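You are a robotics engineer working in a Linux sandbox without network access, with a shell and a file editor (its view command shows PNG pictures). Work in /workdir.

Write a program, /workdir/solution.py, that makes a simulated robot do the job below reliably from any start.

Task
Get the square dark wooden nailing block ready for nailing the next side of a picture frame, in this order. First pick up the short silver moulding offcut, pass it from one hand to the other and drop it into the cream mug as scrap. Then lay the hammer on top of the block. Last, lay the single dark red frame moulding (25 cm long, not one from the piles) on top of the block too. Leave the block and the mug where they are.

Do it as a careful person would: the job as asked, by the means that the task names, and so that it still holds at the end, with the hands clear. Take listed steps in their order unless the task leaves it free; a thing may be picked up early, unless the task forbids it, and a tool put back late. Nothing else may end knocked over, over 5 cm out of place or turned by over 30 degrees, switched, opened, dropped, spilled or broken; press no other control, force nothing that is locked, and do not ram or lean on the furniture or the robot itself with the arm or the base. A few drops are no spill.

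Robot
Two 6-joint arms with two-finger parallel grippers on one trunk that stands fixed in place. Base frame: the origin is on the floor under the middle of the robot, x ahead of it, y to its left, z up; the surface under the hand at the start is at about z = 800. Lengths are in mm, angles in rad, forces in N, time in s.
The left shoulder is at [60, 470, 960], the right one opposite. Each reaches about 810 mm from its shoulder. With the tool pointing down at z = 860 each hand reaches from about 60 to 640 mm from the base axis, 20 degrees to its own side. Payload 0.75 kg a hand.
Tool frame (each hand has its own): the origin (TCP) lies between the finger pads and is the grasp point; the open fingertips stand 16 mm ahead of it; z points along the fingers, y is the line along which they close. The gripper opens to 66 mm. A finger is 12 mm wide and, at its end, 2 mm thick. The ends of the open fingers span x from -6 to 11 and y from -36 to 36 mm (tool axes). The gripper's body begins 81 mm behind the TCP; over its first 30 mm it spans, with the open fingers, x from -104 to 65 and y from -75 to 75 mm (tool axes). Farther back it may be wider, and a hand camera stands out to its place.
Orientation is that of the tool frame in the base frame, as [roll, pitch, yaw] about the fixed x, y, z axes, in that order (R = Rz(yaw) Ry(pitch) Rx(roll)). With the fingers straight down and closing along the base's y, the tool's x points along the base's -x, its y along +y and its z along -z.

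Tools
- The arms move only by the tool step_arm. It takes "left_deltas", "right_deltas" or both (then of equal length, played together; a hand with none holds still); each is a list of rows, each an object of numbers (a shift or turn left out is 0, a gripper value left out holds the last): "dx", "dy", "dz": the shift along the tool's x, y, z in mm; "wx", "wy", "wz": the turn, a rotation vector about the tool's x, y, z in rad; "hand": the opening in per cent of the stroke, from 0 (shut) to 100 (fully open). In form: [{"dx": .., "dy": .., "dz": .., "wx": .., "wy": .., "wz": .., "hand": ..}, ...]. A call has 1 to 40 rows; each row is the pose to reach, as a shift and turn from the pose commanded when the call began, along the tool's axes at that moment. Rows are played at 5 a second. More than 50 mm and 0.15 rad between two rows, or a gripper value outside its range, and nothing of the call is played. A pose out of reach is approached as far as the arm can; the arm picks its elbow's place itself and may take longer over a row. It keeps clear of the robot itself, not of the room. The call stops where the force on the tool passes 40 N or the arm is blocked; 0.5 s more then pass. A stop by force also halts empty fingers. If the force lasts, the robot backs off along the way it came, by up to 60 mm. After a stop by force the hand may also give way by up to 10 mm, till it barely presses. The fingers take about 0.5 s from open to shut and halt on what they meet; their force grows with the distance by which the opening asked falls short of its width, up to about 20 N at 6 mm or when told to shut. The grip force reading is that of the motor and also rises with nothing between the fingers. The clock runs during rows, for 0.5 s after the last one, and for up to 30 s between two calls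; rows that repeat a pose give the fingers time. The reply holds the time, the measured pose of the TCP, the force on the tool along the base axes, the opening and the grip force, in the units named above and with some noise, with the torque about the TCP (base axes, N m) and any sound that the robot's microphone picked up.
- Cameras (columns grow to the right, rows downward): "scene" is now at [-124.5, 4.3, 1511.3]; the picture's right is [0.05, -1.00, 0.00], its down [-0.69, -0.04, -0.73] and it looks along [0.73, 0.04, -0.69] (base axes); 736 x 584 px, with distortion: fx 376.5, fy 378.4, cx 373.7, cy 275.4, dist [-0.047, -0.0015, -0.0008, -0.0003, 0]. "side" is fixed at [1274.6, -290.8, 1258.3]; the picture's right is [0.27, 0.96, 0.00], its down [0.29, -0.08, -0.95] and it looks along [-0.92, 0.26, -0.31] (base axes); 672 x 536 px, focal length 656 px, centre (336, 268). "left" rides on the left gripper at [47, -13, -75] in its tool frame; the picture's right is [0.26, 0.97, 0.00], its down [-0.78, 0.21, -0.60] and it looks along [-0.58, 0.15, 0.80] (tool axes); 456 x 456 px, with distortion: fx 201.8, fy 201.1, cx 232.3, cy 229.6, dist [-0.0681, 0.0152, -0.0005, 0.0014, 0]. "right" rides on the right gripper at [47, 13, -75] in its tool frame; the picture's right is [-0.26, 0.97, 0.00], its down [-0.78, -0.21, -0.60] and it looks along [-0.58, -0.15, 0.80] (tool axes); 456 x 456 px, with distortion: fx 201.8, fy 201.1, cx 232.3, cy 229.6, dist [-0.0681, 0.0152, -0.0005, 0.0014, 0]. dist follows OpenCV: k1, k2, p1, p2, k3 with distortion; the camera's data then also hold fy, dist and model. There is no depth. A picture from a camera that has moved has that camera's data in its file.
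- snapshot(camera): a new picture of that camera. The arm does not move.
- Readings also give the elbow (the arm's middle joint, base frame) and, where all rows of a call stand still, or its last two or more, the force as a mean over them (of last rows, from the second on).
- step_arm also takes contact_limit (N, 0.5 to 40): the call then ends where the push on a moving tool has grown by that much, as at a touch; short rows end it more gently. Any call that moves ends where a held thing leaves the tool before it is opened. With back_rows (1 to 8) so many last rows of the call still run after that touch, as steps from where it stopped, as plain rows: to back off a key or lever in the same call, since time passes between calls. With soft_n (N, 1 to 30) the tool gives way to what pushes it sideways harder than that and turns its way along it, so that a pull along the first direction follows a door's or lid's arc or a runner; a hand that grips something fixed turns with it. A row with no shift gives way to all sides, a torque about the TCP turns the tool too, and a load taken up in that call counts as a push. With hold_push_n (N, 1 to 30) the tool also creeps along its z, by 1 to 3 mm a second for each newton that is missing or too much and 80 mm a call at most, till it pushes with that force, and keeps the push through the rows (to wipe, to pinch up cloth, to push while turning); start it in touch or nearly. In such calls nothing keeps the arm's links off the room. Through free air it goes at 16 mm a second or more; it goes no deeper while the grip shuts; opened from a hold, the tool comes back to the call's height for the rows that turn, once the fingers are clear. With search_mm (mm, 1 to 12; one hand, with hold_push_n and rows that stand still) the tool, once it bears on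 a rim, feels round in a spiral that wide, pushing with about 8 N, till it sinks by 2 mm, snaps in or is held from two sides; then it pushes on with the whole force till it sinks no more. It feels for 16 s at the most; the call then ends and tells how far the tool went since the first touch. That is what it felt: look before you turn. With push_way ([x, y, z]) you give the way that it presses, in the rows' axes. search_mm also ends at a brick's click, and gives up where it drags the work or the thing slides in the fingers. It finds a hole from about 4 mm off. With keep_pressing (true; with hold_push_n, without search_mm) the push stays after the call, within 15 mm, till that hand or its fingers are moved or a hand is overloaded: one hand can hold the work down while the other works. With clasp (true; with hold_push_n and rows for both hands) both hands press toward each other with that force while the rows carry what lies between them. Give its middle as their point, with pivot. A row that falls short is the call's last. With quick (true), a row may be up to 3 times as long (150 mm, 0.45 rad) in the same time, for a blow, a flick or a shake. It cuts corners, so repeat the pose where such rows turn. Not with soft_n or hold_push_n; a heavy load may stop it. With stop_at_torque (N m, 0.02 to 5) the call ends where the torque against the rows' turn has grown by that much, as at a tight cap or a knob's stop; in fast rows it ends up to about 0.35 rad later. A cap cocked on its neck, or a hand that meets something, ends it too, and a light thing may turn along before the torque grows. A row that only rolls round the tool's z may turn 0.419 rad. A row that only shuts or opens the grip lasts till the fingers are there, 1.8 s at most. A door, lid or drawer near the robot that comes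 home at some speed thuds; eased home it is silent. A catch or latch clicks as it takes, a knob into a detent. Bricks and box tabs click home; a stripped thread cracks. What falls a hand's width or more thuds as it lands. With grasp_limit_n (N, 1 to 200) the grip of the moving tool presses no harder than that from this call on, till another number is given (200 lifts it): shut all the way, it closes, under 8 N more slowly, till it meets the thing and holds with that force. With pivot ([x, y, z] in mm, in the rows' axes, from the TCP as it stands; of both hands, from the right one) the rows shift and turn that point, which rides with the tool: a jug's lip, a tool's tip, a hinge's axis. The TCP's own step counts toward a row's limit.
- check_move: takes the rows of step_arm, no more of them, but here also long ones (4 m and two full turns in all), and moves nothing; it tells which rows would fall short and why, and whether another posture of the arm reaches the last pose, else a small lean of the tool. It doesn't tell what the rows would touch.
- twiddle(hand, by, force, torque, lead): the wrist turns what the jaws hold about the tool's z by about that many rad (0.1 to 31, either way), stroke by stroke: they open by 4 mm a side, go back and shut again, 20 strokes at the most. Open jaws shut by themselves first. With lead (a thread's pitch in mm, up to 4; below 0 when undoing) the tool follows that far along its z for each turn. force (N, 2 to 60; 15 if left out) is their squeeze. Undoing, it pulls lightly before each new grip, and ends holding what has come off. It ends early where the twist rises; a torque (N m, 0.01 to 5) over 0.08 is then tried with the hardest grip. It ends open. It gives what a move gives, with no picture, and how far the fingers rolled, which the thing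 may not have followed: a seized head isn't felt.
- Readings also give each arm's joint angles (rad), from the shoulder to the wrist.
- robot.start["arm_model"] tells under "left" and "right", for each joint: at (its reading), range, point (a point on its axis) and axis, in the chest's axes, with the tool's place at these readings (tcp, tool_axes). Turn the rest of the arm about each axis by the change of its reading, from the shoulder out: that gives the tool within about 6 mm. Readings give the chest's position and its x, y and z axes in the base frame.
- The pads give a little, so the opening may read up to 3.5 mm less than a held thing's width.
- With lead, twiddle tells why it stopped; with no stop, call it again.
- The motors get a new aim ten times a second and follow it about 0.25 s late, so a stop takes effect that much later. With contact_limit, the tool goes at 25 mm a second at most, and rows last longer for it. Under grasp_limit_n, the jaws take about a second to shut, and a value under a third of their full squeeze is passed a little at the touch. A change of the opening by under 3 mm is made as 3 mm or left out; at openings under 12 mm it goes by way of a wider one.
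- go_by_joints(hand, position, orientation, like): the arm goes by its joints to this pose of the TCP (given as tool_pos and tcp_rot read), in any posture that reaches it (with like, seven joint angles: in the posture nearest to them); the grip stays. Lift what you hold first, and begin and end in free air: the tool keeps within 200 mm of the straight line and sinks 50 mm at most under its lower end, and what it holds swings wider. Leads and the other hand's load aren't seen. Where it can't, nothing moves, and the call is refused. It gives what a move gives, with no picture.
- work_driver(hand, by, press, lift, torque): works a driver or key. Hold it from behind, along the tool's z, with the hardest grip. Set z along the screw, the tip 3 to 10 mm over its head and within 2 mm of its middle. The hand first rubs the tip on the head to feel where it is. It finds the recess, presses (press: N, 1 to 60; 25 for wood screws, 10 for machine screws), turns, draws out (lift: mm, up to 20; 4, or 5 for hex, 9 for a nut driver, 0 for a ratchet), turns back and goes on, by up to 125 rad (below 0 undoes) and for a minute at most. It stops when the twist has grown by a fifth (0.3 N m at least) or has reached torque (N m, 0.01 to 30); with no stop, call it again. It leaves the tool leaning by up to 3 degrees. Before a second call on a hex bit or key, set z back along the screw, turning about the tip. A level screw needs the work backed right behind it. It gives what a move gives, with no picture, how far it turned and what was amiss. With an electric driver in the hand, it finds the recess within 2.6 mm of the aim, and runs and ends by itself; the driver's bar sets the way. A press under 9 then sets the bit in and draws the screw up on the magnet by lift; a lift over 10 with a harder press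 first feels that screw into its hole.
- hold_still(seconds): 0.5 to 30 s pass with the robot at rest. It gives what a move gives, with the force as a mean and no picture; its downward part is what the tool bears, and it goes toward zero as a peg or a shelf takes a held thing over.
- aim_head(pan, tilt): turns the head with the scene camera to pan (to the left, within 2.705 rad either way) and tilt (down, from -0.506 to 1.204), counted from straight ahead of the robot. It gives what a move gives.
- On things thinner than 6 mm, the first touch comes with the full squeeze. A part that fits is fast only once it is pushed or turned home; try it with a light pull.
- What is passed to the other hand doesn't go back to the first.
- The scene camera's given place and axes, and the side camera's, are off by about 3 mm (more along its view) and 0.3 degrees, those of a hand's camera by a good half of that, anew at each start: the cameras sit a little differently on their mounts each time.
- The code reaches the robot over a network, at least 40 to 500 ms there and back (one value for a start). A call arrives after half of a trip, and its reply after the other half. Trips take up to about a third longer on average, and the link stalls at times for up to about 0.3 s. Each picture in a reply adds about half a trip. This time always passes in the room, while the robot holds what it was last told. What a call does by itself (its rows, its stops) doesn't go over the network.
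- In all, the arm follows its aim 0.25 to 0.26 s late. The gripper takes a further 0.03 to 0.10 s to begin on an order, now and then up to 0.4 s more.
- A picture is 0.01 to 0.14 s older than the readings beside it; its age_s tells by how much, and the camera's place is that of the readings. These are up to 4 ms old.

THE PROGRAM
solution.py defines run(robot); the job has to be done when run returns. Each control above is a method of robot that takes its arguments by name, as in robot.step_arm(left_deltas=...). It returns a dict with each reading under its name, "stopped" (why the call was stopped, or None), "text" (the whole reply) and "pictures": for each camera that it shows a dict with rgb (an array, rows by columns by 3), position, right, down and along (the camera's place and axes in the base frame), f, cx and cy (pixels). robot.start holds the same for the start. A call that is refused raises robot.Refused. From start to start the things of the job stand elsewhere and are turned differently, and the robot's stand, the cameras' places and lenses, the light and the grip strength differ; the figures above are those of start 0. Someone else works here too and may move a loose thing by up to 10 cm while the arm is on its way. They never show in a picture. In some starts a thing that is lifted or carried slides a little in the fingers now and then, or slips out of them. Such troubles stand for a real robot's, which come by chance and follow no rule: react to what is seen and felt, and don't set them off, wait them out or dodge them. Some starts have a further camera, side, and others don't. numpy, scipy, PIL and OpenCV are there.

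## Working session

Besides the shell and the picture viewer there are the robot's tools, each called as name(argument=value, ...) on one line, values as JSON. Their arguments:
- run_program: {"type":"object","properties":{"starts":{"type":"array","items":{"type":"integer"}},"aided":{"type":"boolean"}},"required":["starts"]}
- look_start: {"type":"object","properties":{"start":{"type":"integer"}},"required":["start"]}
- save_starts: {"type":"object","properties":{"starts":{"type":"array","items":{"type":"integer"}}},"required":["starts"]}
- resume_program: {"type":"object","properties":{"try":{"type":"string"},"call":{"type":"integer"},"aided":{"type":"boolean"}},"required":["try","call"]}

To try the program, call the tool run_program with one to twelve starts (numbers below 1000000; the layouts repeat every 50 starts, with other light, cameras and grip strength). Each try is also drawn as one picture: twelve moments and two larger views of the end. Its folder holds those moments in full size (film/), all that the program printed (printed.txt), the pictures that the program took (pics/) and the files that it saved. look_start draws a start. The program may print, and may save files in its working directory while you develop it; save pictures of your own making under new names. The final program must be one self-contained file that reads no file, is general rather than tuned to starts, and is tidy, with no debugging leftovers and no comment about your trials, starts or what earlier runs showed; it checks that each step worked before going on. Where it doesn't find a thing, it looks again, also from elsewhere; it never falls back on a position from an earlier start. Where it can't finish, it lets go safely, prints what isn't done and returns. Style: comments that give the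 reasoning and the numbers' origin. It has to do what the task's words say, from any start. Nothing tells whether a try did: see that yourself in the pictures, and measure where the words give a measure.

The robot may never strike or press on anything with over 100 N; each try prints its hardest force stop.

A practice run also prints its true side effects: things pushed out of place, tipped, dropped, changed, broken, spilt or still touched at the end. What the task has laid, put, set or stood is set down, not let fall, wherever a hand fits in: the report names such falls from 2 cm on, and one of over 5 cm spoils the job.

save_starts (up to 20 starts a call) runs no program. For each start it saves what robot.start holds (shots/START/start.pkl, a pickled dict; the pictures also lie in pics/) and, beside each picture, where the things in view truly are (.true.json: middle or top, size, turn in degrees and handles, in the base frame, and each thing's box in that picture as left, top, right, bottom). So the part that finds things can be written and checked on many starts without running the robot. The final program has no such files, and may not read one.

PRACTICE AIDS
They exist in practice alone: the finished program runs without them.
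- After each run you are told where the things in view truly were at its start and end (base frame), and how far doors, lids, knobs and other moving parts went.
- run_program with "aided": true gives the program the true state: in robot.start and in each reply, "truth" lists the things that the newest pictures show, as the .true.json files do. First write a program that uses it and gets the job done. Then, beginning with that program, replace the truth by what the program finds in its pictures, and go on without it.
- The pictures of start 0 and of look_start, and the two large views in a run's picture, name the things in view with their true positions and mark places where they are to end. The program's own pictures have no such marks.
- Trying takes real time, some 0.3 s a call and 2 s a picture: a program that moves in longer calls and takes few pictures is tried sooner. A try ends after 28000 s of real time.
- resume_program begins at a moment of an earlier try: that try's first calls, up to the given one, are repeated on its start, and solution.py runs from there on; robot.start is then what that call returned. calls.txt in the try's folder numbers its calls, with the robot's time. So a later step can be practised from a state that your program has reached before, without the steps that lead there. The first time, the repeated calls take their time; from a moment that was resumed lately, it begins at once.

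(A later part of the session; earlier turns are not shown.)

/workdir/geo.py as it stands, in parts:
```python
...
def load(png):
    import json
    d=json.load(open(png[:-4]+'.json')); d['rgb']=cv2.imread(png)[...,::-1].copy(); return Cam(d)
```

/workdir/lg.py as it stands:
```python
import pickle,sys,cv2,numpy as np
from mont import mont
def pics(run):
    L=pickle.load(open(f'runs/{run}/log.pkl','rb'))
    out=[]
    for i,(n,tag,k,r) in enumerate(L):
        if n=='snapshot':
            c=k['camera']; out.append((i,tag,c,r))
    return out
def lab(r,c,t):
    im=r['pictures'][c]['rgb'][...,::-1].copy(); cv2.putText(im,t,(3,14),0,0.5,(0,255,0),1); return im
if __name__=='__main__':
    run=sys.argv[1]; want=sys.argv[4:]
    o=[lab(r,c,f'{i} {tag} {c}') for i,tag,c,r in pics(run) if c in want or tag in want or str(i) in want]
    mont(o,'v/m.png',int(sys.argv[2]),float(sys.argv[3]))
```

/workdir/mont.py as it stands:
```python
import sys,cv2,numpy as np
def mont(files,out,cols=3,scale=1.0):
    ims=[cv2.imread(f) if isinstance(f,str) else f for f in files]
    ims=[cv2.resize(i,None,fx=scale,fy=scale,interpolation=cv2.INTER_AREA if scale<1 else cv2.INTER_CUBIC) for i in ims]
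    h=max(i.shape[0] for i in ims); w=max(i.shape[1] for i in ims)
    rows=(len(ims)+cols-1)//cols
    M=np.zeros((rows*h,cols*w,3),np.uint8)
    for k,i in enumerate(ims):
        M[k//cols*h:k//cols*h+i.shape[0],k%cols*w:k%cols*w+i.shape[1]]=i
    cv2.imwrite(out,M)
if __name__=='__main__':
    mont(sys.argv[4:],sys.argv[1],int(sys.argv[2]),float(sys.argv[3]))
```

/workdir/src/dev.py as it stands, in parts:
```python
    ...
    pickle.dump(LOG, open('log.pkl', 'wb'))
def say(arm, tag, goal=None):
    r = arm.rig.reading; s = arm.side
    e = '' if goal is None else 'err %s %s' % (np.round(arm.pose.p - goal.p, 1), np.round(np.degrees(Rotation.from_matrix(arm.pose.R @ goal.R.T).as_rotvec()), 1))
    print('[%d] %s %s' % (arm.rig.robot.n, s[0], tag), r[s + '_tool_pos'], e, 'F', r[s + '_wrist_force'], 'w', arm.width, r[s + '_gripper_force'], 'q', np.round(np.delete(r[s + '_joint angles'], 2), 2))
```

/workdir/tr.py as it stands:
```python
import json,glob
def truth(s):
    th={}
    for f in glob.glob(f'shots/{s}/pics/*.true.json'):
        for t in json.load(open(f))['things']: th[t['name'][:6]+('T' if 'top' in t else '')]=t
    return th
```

View /workdir/v/m.png

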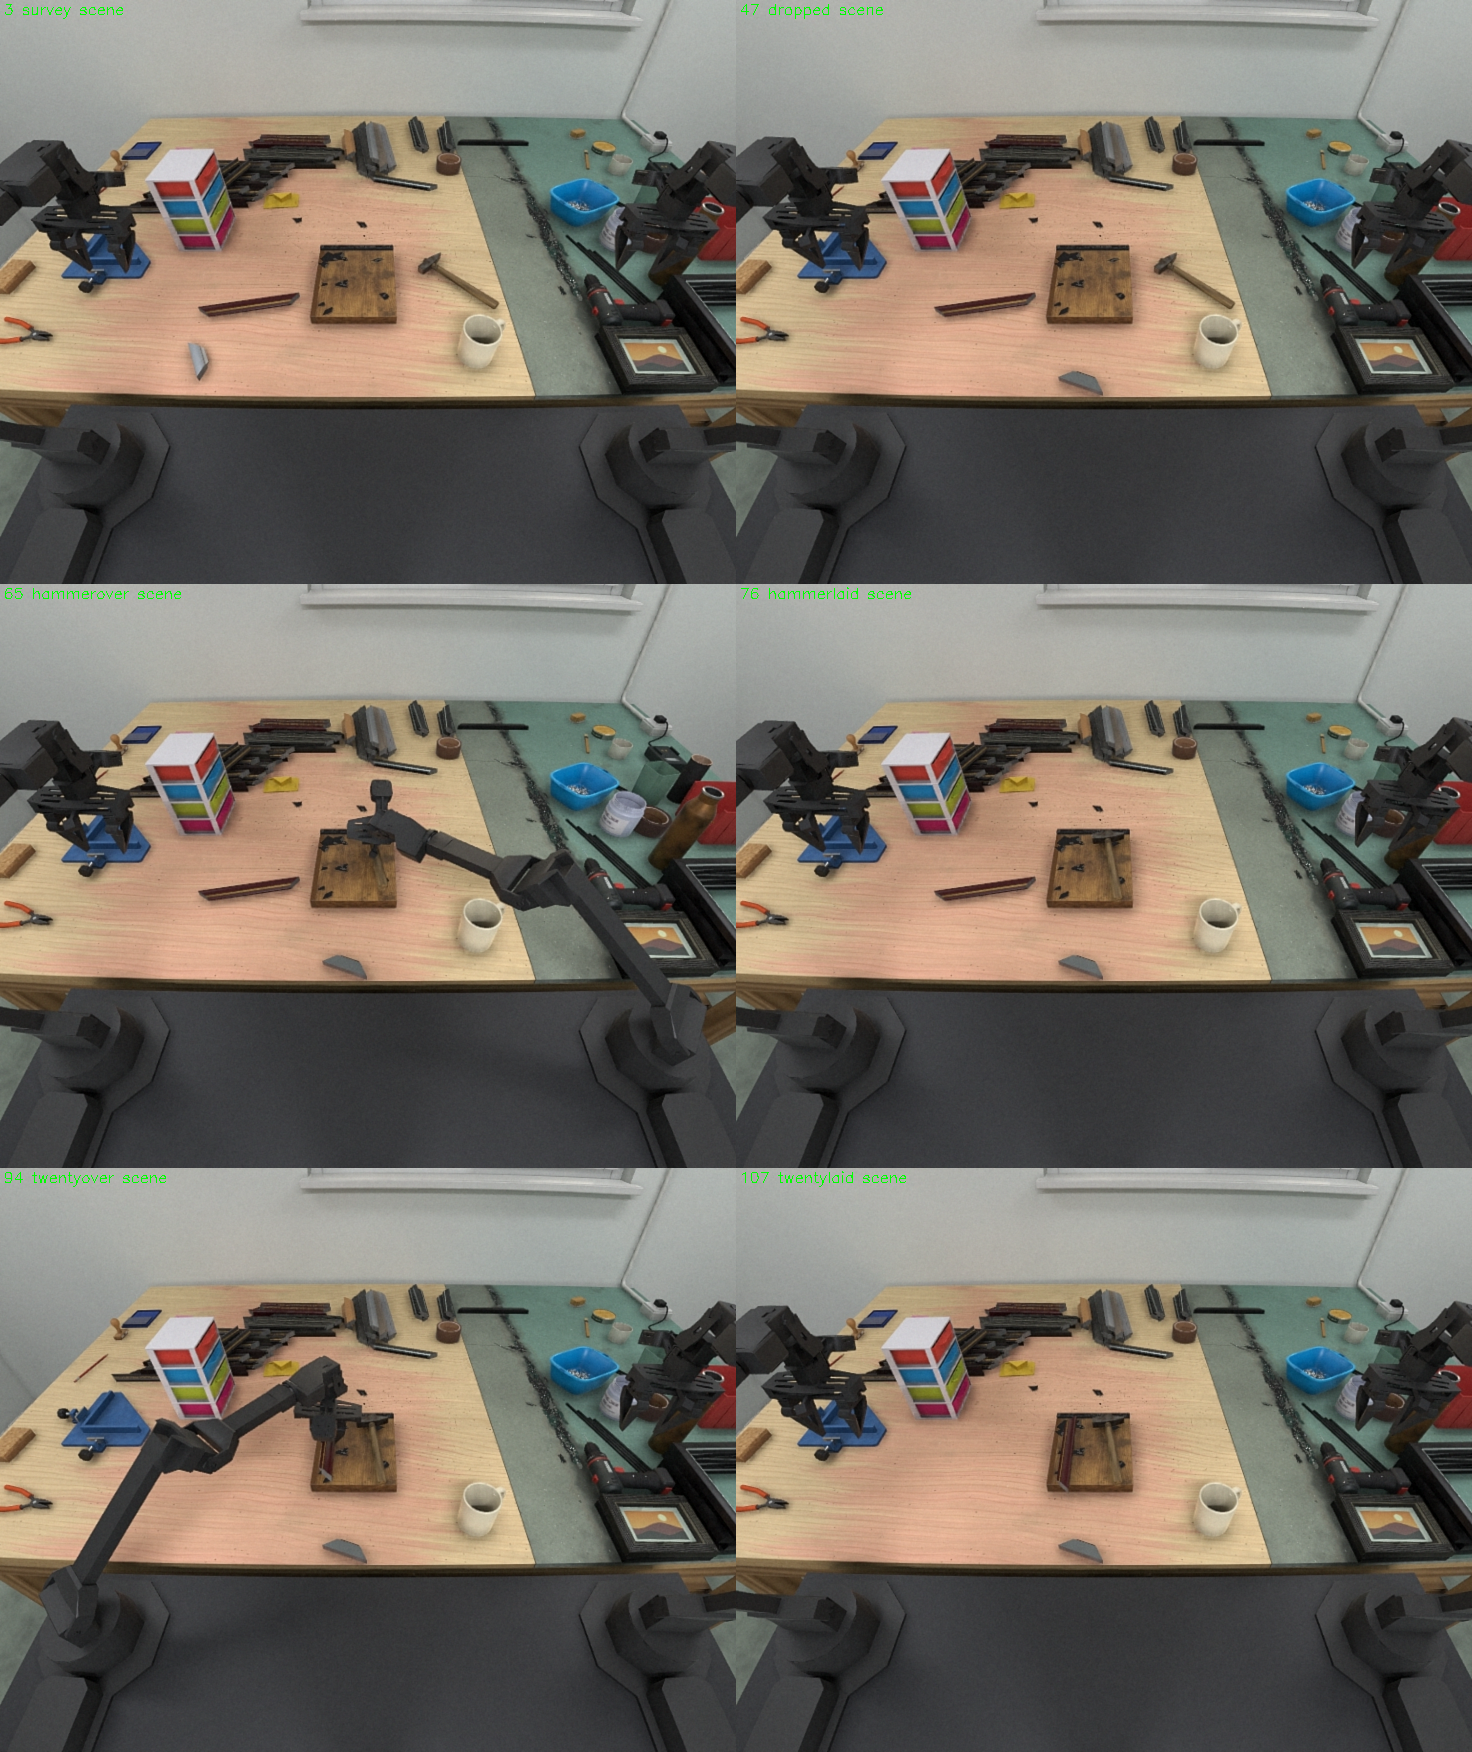

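```bash
cd /workdir; python lg.py 005_start3 5 0.8 left right
```

```text
(no output)
```

View /workdir/v/m.png

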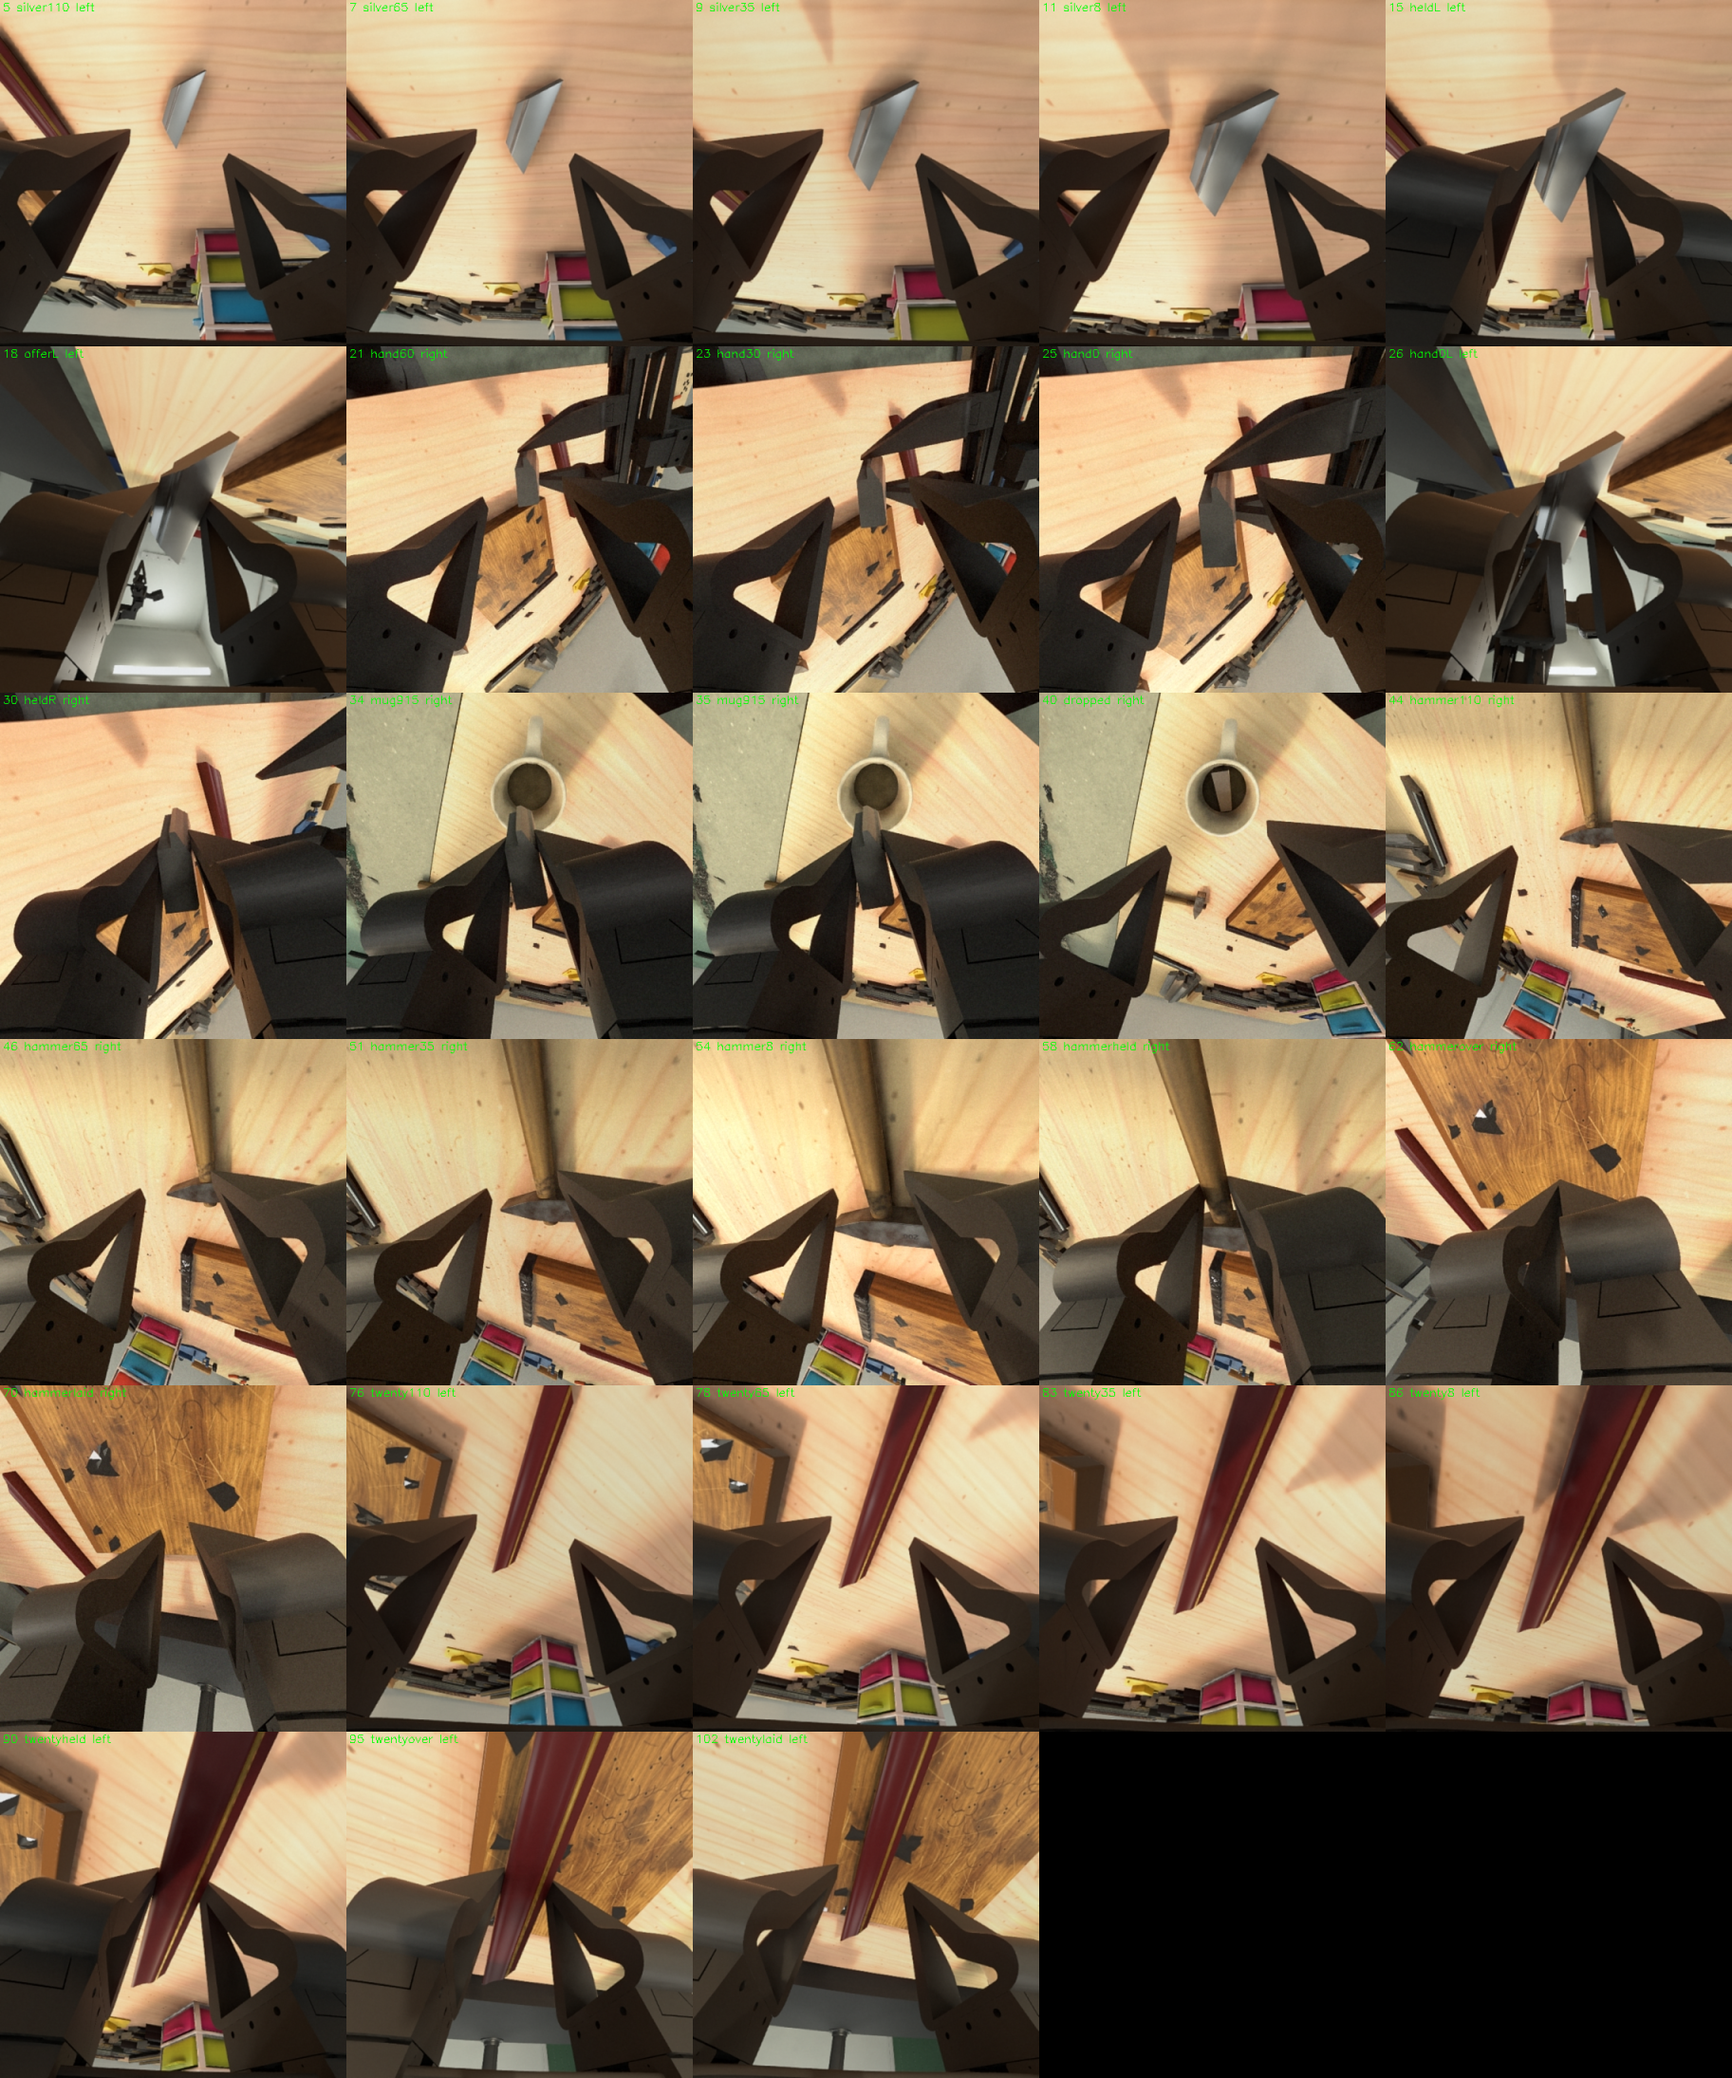

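```bash
cd /workdir; python -c "
import pickle
s=pickle.load(open('shots/0/start.pkl','rb'))
print(s['arm_model']['left']['range']); print(s['arm_model']['right']['range'])
from tr import truth
import numpy as np
for i in range(40):
    t=truth(i); o=t['silver']; az=np.degrees(np.arctan2(o['centre'][1]-470,o['centre'][0]-60))
    print(i,o['centre'][:2],o['yaw'],round((o['yaw']+180-az+180)%360-180), '| mould',t['twenty']['centre'][:2],t['twenty']['yaw'],'| ham',t['hammer']['centre'][:2],t['hammer']['yaw'],'| mug',t['mug']['centre'][:2],t['mug']['yaw'],'| blk',t['nailinT']['top'][:2],t['nailinT']['yaw'])
"; cat runs/005_start3/printed.txt | sed -n 1,60p | cut -c1-230
```

```text
[[-3.05433, 3.05433], [-1.81514, 1.22173], [0.0, 0.0], [0.03491, 3.10669], [-3.05433, 3.05433], [-1.8326, 2.19911], [-3.05433, 3.05433]]
[[-3.05433, 3.05433], [-1.81514, 1.22173], [0.0, 0.0], [0.03491, 3.10669], [-3.05433, 3.05433], [-1.8326, 2.19911], [-3.05433, 3.05433]]
0 [326.0, 430.0] -165.0 24 | mould [544.0, 271.0] -12.0 | ham [498.0, -95.0] -12.0 | mug [402.0, -352.0] -95.0 | blk [522.0, 100.0] -91.0
1 [299.0, 399.0] -2.0 -165 | mould [503.0, 356.0] -125.0 | ham [584.0, -248.0] -61.0 | mug [279.0, -286.0] -65.0 | blk [522.0, 50.0] -91.0
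2 [385.0, 401.0] -63.0 129 | mould [531.0, 279.0] -12.0 | ham [628.0, -242.0] -18.0 | mug [423.0, -420.0] -28.0 | blk [522.0, 50.0] -91.0
3 [390.0, 416.0] 159.0 -12 | mould [397.0, 239.0] 13.0 | ham [653.0, -238.0] -78.0 | mug [352.0, -217.0] -159.0 | blk [522.0, 50.0] -91.0
4 [303.0, 203.0] 117.0 -15 | mould [490.0, 273.0] -48.0 | ham [549.0, -354.0] -93.0 | mug [398.0, -233.0] 89.0 | blk [522.0, 0.0] -91.0
5 [345.0, 208.0] 137.0 0 | mould [480.0, 333.0] -115.0 | ham [638.0, -229.0] 20.0 | mug [342.0, -281.0] -81.0 | blk [572.0, 50.0] -91.0
6 [493.0, 338.0] -90.0 107 | mould [571.0, 357.0] 102.0 | ham [549.0, -344.0] -125.0 | mug [354.0, -318.0] 64.0 | blk [572.0, 50.0] -91.0
7 [262.0, 330.0] 77.0 -68 | mould [504.0, 377.0] 82.0 | ham [541.0, -216.0] -104.0 | mug [343.0, -222.0] -6.0 | blk [522.0, 100.0] -91.0
8 [423.0, 401.0] 53.0 -116 | mould [557.0, 289.0] 68.0 | ham [704.0, -155.0] -8.0 | mug [273.0, -244.0] -40.0 | blk [522.0, 50.0] -91.0
9 [348.0, 269.0] -46.0 169 | mould [575.0, 292.0] 24.0 | ham [702.0, -223.0] -22.0 | mug [296.0, -190.0] 46.0 | blk [522.0, 50.0] -91.0
10 [259.0, 279.0] 120.0 -16 | mould [447.0, 274.0] 89.0 | ham [601.0, -332.0] -113.0 | mug [370.0, -373.0] 101.0 | blk [522.0, 0.0] -91.0
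11 [292.0, 354.0] 27.0 -126 | mould [553.0, 292.0] 141.0 | ham [581.0, -275.0] -31.0 | mug [303.0, -405.0] 136.0 | blk [522.0, 0.0] -91.0
12 [327.0, 353.0] 60.0 -96 | mould [565.0, 328.0] 35.0 | ham [596.0, -302.0] -131.0 | mug [359.0, -271.0] 18.0 | blk [572.0, 50.0] -91.0
13 [237.0, 198.0] 85.0 -38 | mould [524.0, 316.0] -121.0 | ham [571.0, -173.0] -1.0 | mug [386.0, -388.0] -22.0 | blk [522.0, 0.0] -91.0
14 [303.0, 388.0] -150.0 49 | mould [454.0, 312.0] 101.0 | ham [539.0, -225.0] -135.0 | mug [330.0, -239.0] -57.0 | blk [522.0, 50.0] -91.0
15 [276.0, 420.0] -159.0 34 | mould [393.0, 372.0] -77.0 | ham [653.0, -170.0] -84.0 | mug [314.0, -361.0] -73.0 | blk [522.0, 100.0] -91.0
16 [269.0, 320.0] -124.0 92 | mould [547.0, 369.0] 158.0 | ham [535.0, -257.0] -66.0 | mug [323.0, -171.0] -180.0 | blk [522.0, 50.0] -91.0
17 [431.0, 476.0] 103.0 -78 | mould [590.0, 368.0] -82.0 | ham [385.0, -82.0] 178.0 | mug [325.0, -361.0] -136.0 | blk [522.0, 100.0] -91.0
18 [416.0, 396.0] 97.0 -71 | mould [571.0, 324.0] -141.0 | ham [608.0, -330.0] -123.0 | mug [405.0, -285.0] 37.0 | blk [572.0, 50.0] -91.0
19 [234.0, 251.0] -84.0 148 | mould [414.0, 197.0] -178.0 | ham [710.0, -276.0] -24.0 | mug [423.0, -310.0] -62.0 | blk [522.0, 0.0] -91.0
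20 [352.0, 413.0] 113.0 -56 | mould [560.0, 225.0] -5.0 | ham [548.0, -264.0] -134.0 | mug [317.0, -359.0] -129.0 | blk [522.0, 0.0] -91.0
21 [331.0, 424.0] -67.0 123 | mould [428.0, 207.0] 9.0 | ham [538.0, -287.0] -74.0 | mug [314.0, -189.0] 133.0 | blk [522.0, 50.0] -91.0
22 [241.0, 329.0] -106.0 112 | mould [472.0, 197.0] -8.0 | ham [524.0, -279.0] -72.0 | mug [275.0, -172.0] 50.0 | blk [522.0, 50.0] -91.0
23 [346.0, 314.0] -123.0 86 | mould [570.0, 313.0] -142.0 | ham [533.0, -263.0] -113.0 | mug [349.0, -324.0] 136.0 | blk [572.0, 50.0] -91.0
24 [521.0, 361.0] 109.0 -58 | mould [447.0, 297.0] -94.0 | ham [684.0, -130.0] -10.0 | mug [366.0, -342.0] 76.0 | blk [572.0, 50.0] -91.0
25 [363.0, 397.0] -22.0 172 | mould [558.0, 270.0] -6.0 | ham [543.0, -253.0] -45.0 | mug [283.0, -170.0] 108.0 | blk [522.0, 50.0] -91.0
26 [468.0, 272.0] -58.0 148 | mould [606.0, 247.0] -90.0 | ham [706.0, -246.0] -14.0 | mug [302.0, -280.0] -147.0 | blk [522.0, 0.0] -91.0
27 [306.0, 418.0] -1.0 -169 | mould [509.0, 363.0] 22.0 | ham [561.0, -252.0] -26.0 | mug [325.0, -269.0] 159.0 | blk [522.0, 50.0] -91.0
28 [445.0, 412.0] 36.0 -135 | mould [447.0, 287.0] 165.0 | ham [553.0, -306.0] -80.0 | mug [309.0, -113.0] -129.0 | blk [522.0, 100.0] -91.0
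29 [381.0, 406.0] 171.0 2 | mould [473.0, 365.0] -87.0 | ham [595.0, -235.0] -77.0 | mug [286.0, -233.0] -79.0 | blk [522.0, 50.0] -91.0
30 [356.0, 434.0] 158.0 -15 | mould [370.0, 155.0] -87.0 | ham [583.0, -209.0] -88.0 | mug [334.0, -356.0] -88.0 | blk [522.0, 50.0] -91.0
31 [345.0, 452.0] -169.0 15 | mould [601.0, 322.0] 49.0 | ham [580.0, -187.0] 3.0 | mug [308.0, -170.0] -25.0 | blk [522.0, 50.0] -91.0
32 [423.0, 357.0] -160.0 37 | mould [514.0, 261.0] -8.0 | ham [588.0, -272.0] -89.0 | mug [342.0, -152.0] 35.0 | blk [522.0, 100.0] -91.0
33 [286.0, 220.0] -174.0 54 | mould [584.0, 258.0] -29.0 | ham [465.0, -181.0] -175.0 | mug [349.0, -335.0] 73.0 | blk [522.0, 0.0] -91.0
34 [294.0, 408.0] 104.0 -61 | mould [529.0, 322.0] -117.0 | ham [583.0, -300.0] -52.0 | mug [379.0, -268.0] 112.0 | blk [522.0, 50.0] -91.0
35 [392.0, 456.0] -10.0 172 | mould [534.0, 296.0] -88.0 | ham [586.0, -214.0] -84.0 | mug [330.0, -409.0] 5.0 | blk [522.0, 50.0] -91.0
36 [397.0, 257.0] 96.0 -52 | mould [580.0, 323.0] 140.0 | ham [587.0, -325.0] -46.0 | mug [362.0, -185.0] -88.0 | blk [572.0, 50.0] -91.0
37 [373.0, 480.0] 126.0 -56 | mould [593.0, 311.0] 177.0 | ham [686.0, -232.0] -29.0 | mug [433.0, -196.0] 175.0 | blk [522.0, 100.0] -91.0
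38 [378.0, 240.0] -118.0 98 | mould [569.0, 258.0] -114.0 | ham [631.0, -332.0] -28.0 | mug [406.0, -423.0] 4.0 | blk [572.0, 0.0] -91.0
39 [272.0, 269.0] -123.0 100 | mould [519.0, 250.0] -1.0 | ham [593.0, -305.0] -55.0 | mug [362.0, -269.0] -73.0 | blk [522.0, 0.0] -91.0
[10] l pre [385.8, 416.8, 823.0] err [-0.5 -0.6 -1. ] [ 0.4  0.4 -0.1] F [1.3, 0.0, 6.0] w 65.9 0.1 q [ 0.16  0.22  2.15 -0.01  0.77 -0.2 ]
   [12] !! stopped in row 4 (left hand): the force on the tool changed by as much as was asked; the commanded pose now lies on the row's line, as far along as the tool got ["stopped in row 4 (left hand): the force on the tool chan
[12] l touch [386.1, 416.5, 816.3] err [-0.2 -0.9  0.3] [ 0.  -0.1  0.3] F [-0.4, -0.2, 2.7] w 65.8 0.1 q [ 0.16  0.24  2.17 -0.    0.74 -0.2 ]
[13] l shut [386.2, 416.6, 816.4] err [-0.1 -0.8  0.4] [ 0.  -0.1 -0.2] F [-1.2, 0.4, -0.4] w 29.1 32.9 q [ 0.16  0.24  2.17 -0.    0.74 -0.21]
silver [386.0, 415.0, 869.0] yaw 160.0 tilt 1 z [860.0, 879.0] [385.61301396 416.93506645 869.3042025 ]
[17] l offer [308.4, 89.6, 894.9] err [ 1.4 -0.4 -0.1] [ 0.1 -0.6  0.1] F [-6.8, 6.8, 5.0] w 28.8 33.2 q [ 0.74  0.23  2.14  1.44  0.6  -2.02]
silver [313.0, 83.0, 893.0] yaw 94.0 tilt 47 z [850.0, 936.0] [309.22965982  81.52106275 893.00199117]
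[24] r at [318.0, 63.0, 914.6] err [ 0.9  0.8 -1.3] [-0.1 -0.1  0.3] F [-8.8, -15.0, 1.2] w 52.0 0.1 q [1.   0.54 1.44 0.62 0.65 0.59]
[27] r shut [318.7, 64.1, 915.6]  F [-6.8, -14.0, 0.1] w 17.6 32.4 q [1.   0.54 1.44 0.62 0.64 0.59]
silver [313.0, 82.0, 893.0] yaw 94.0 tilt 50 z [849.0, 937.0] [309.52004506  80.75886087 893.35949702]
silver [377.0, -207.0, 964.0] yaw -114.0 tilt 93 z [913.0, 1016.0] [ 369.07546657 -211.29683556  963.80317682] [ 369.7380281  -210.19100896  800.        ]
[36] r in [377.7, -203.2, 917.6] err [ 2.6 -0.6 15.2] [ 1.4 -1.6 -0.1] F [2.6, 1.7, 6.4] w 16.8 32.7 q [ 0.7   0.25  1.73 -0.    1.13  0.  ]
hammer 53 (1, 0, -20, array([  5., -45.]), 5)
[53] r pre [634.1, -178.5, 830.3] err [-0.5 -1.  -0.6] [-0.1  0.1 -0. ] F [6.8, 2.8, 4.9] w 45.8 0.1 q [ 0.5   0.99  0.77 -0.12  1.05 -1.24]
   [55] !! stopped in row 4 (right hand): the force on the tool changed by as much as was asked; the commanded pose now lies on the row's line, as far along as the tool got ["stopped in row 4 (right hand): the force on the tool ch
[55] r touch [634.4, -178.1, 824.1] err [-0.2 -0.6  1.2] [-0.1  0.1  0.3] F [-1.8, -1.4, 1.5] w 46.2 1.4 q [ 0.5   1.    0.77 -0.11  1.04 -1.24]
[56] r shut [634.3, -177.8, 824.1] err [-0.3 -0.3  1.2] [0.2 0.1 0.2] F [-4.7, -2.9, 0.3] w 17.0 32.7 q [ 0.5   1.    0.77 -0.11  1.04 -1.24]
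[57] r lift [628.9, -181.9, 869.1]  F [1.0, 0.3, -11.0] w 17.0 32.6 q [ 0.5   0.97  0.67 -0.11  1.22 -1.26]
hammer [652.0, -243.0, 857.0] yaw -77.0 tilt 2 z [843.0, 872.0] [ 646.74838163 -242.56107052  855.9011441 ]
   [59] !! stopped in row 9 (right hand): the held thing left the tool; the commanded pose is now the measured one ['stopped in row 9 (right hand): the held thing left the tool; the commanded pose is now the measured one']
[61] r over [465.3, -6.2, 898.1] err [ 0.3  0.  -1. ] [-0.   0.1 -0. ] F [12.4, 11.1, 4.6] w 0.0 23.8 q [ 0.76  0.9   0.72  0.28  1.31 -2.51]
hammer [640.0, -192.0, 811.0] yaw -59.0 tilt 0 z [800.0, 821.0] [527.32314454   4.98414412 883.93721559]
   [66] !! stopped in row 5 (right hand): the force on the tool changed by as much as was asked; the commanded pose now lies on the row's line, as far along as the tool got ["stopped in row 5 (right hand): the force on the tool ch
[66] r touch [463.5, -6.0, 849.6] err [-1.5  0.2 -4.5] [ 0.1  0.3 -0.1] F [8.2, 8.1, 0.7] w 0.0 23.1 q [ 0.77  0.93  0.83  0.3   1.18 -2.55]
hammer [640.0, -192.0, 811.0] yaw -59.0 tilt 0 z [800.0, 821.0]
hammer [640.0, -192.0, 811.0] yaw -59.0 tilt 0 z [800.0, 821.0] [527.   5. 830.] 5.0
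moulding 19 (0, 0, 0, array([-20.,  58.]), 180)
[85] l pre [400.4, 239.9, 824.6] err [0.5 0.2 0.6] [-0.2 -0.2 -0. ] F [3.9, -1.0, 6.4] w 55.8 0.1 q [0.59 0.41 1.83 0.   0.9  0.82]
   [87] !! stopped in row 5 (left hand): the force on the tool changed by as much as was asked; the commanded pose now lies on the row's line, as far along as the tool got ["stopped in row 5 (left hand): the force on the tool chan
[87] l touch [399.9, 240.4, 816.5] err [-0.   0.7  0.5] [-0.1 -0.1  0.1] F [2.0, -1.6, 0.2] w 55.8 0.0 q [0.59 0.43 1.84 0.   0.87 0.82]
[88] l shut [399.8, 240.7, 816.6] err [-0.1  1.   0.6] [ 0.1 -0.1  0.1] F [-4.6, 4.1, -0.6] w 29.1 33.5 q [ 0.59  0.43  1.83 -0.    0.88  0.82]
[89] l lift [396.5, 243.2, 879.5]  F [-1.3, 1.0, -9.8] w 29.0 32.8 q [ 0.59  0.32  1.77 -0.    1.09  0.82]
twenty [393.0, 241.0, 872.0] yaw 14.0 tilt 2 z [861.0, 883.0] [393.53875718 241.61166425 872.9426964 ]
[94] l over [497.6, 103.0, 890.7] err [ 0.7 -0.6 -0.9] [-0.1 -0.1 -0.3] F [-6.4, 5.3, 1.5] w 29.0 32.4 q [ 0.7   0.89  0.72  0.    1.53 -2.43]
twenty [500.0, 102.0, 879.0] yaw -177.0 tilt 3 z [868.0, 891.0] [500.71107586 104.05834011 884.10522   ]
   [98] !! stopped in row 5 (left hand): the force on the tool changed by as much as was asked; the commanded pose now lies on the row's line, as far along as the tool got ["stopped in row 5 (left hand): the force on the tool chan
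[98] l touch [496.5, 103.3, 852.8] err [-0.4 -0.3  6.2] [-0.3 -0.2 -0. ] F [-20.6, 16.2, -3.1] w 29.0 32.8 q [ 0.7   0.91  0.82  0.    1.41 -2.43]
twenty [499.0, 102.0, 842.0] yaw -176.0 tilt 2 z [832.0, 852.0]
twenty [499.0, 100.0, 839.0] yaw -177.0 tilt 0 z [830.0, 848.0] [499.99080652 104.64211819 830.        ] -179.00000000000003
```

```bash
cd /workdir; python -c "
from lg import *
o=[]
for run,ids in (('005_start14',(19,24,27,29)),('004_start1',(27,36,38,42)),('005_start3',(18,21,23,25))):
    o+=[lab(r,c,f'{run[4:]} {i} {tag} {c}') for i,tag,c,r in pics(run) if i in ids]
mont(o,'v/m.png',4,1.0)
"
```

```text
(no output)
```

View /workdir/v/m.png

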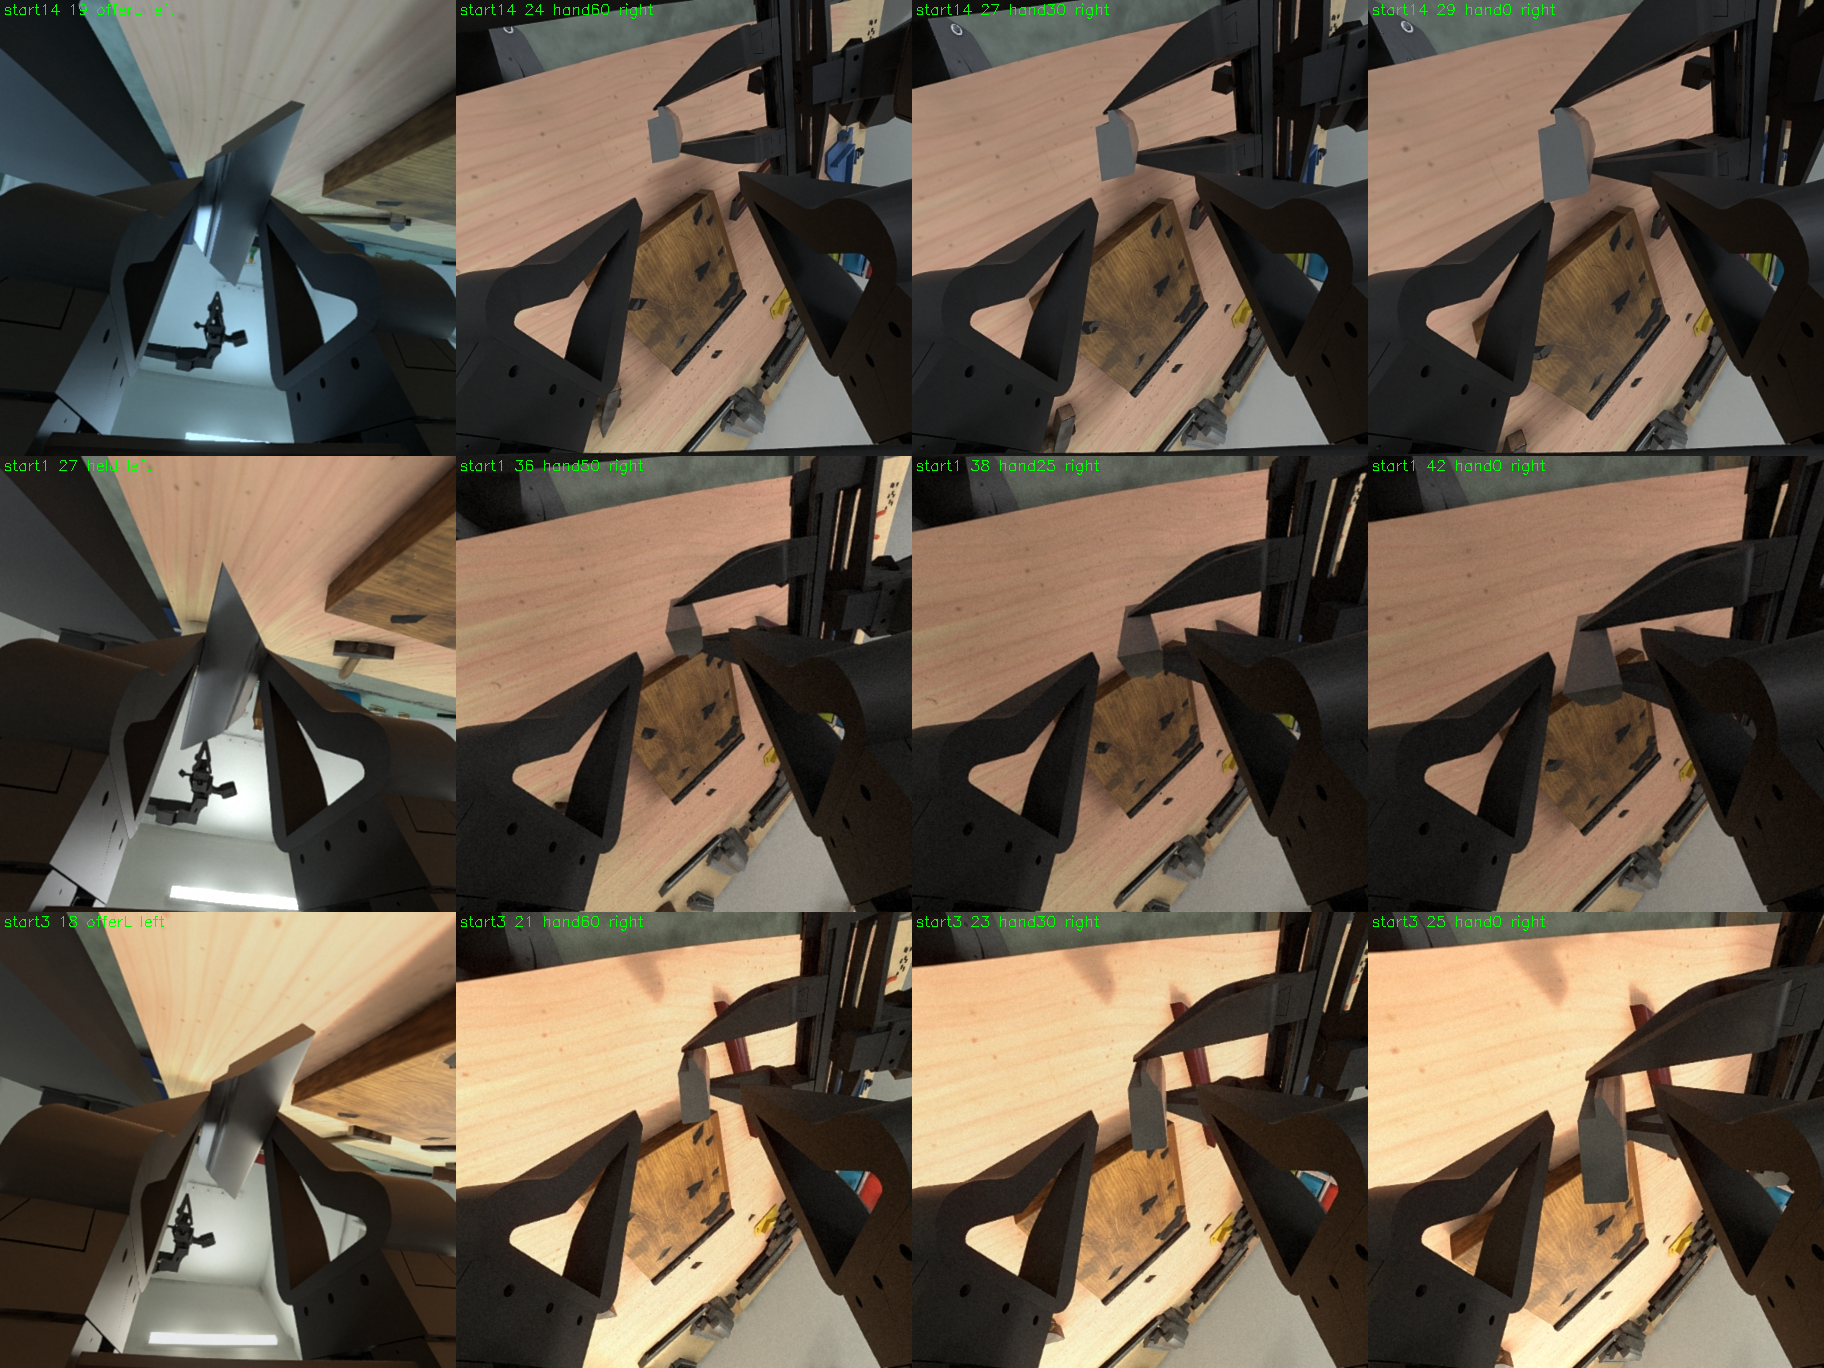

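```bash
cd /workdir; sed -i "s/^def say(arm, tag, goal=None):/def say(arm, tag, goal=None):\n    if QUIET: return/" src/dev.py; echo "QUIET = True" >> src/dev.py; cat src/motion.py src/plan.py src/dev.py src/aid1.py > solution.py; echo "import builtins
def print(*a):
    LOG.append(('print','',{},' '.join(map(str,a))))" >> solution.py; python -c "import solution"
```

```text
(no output)
```

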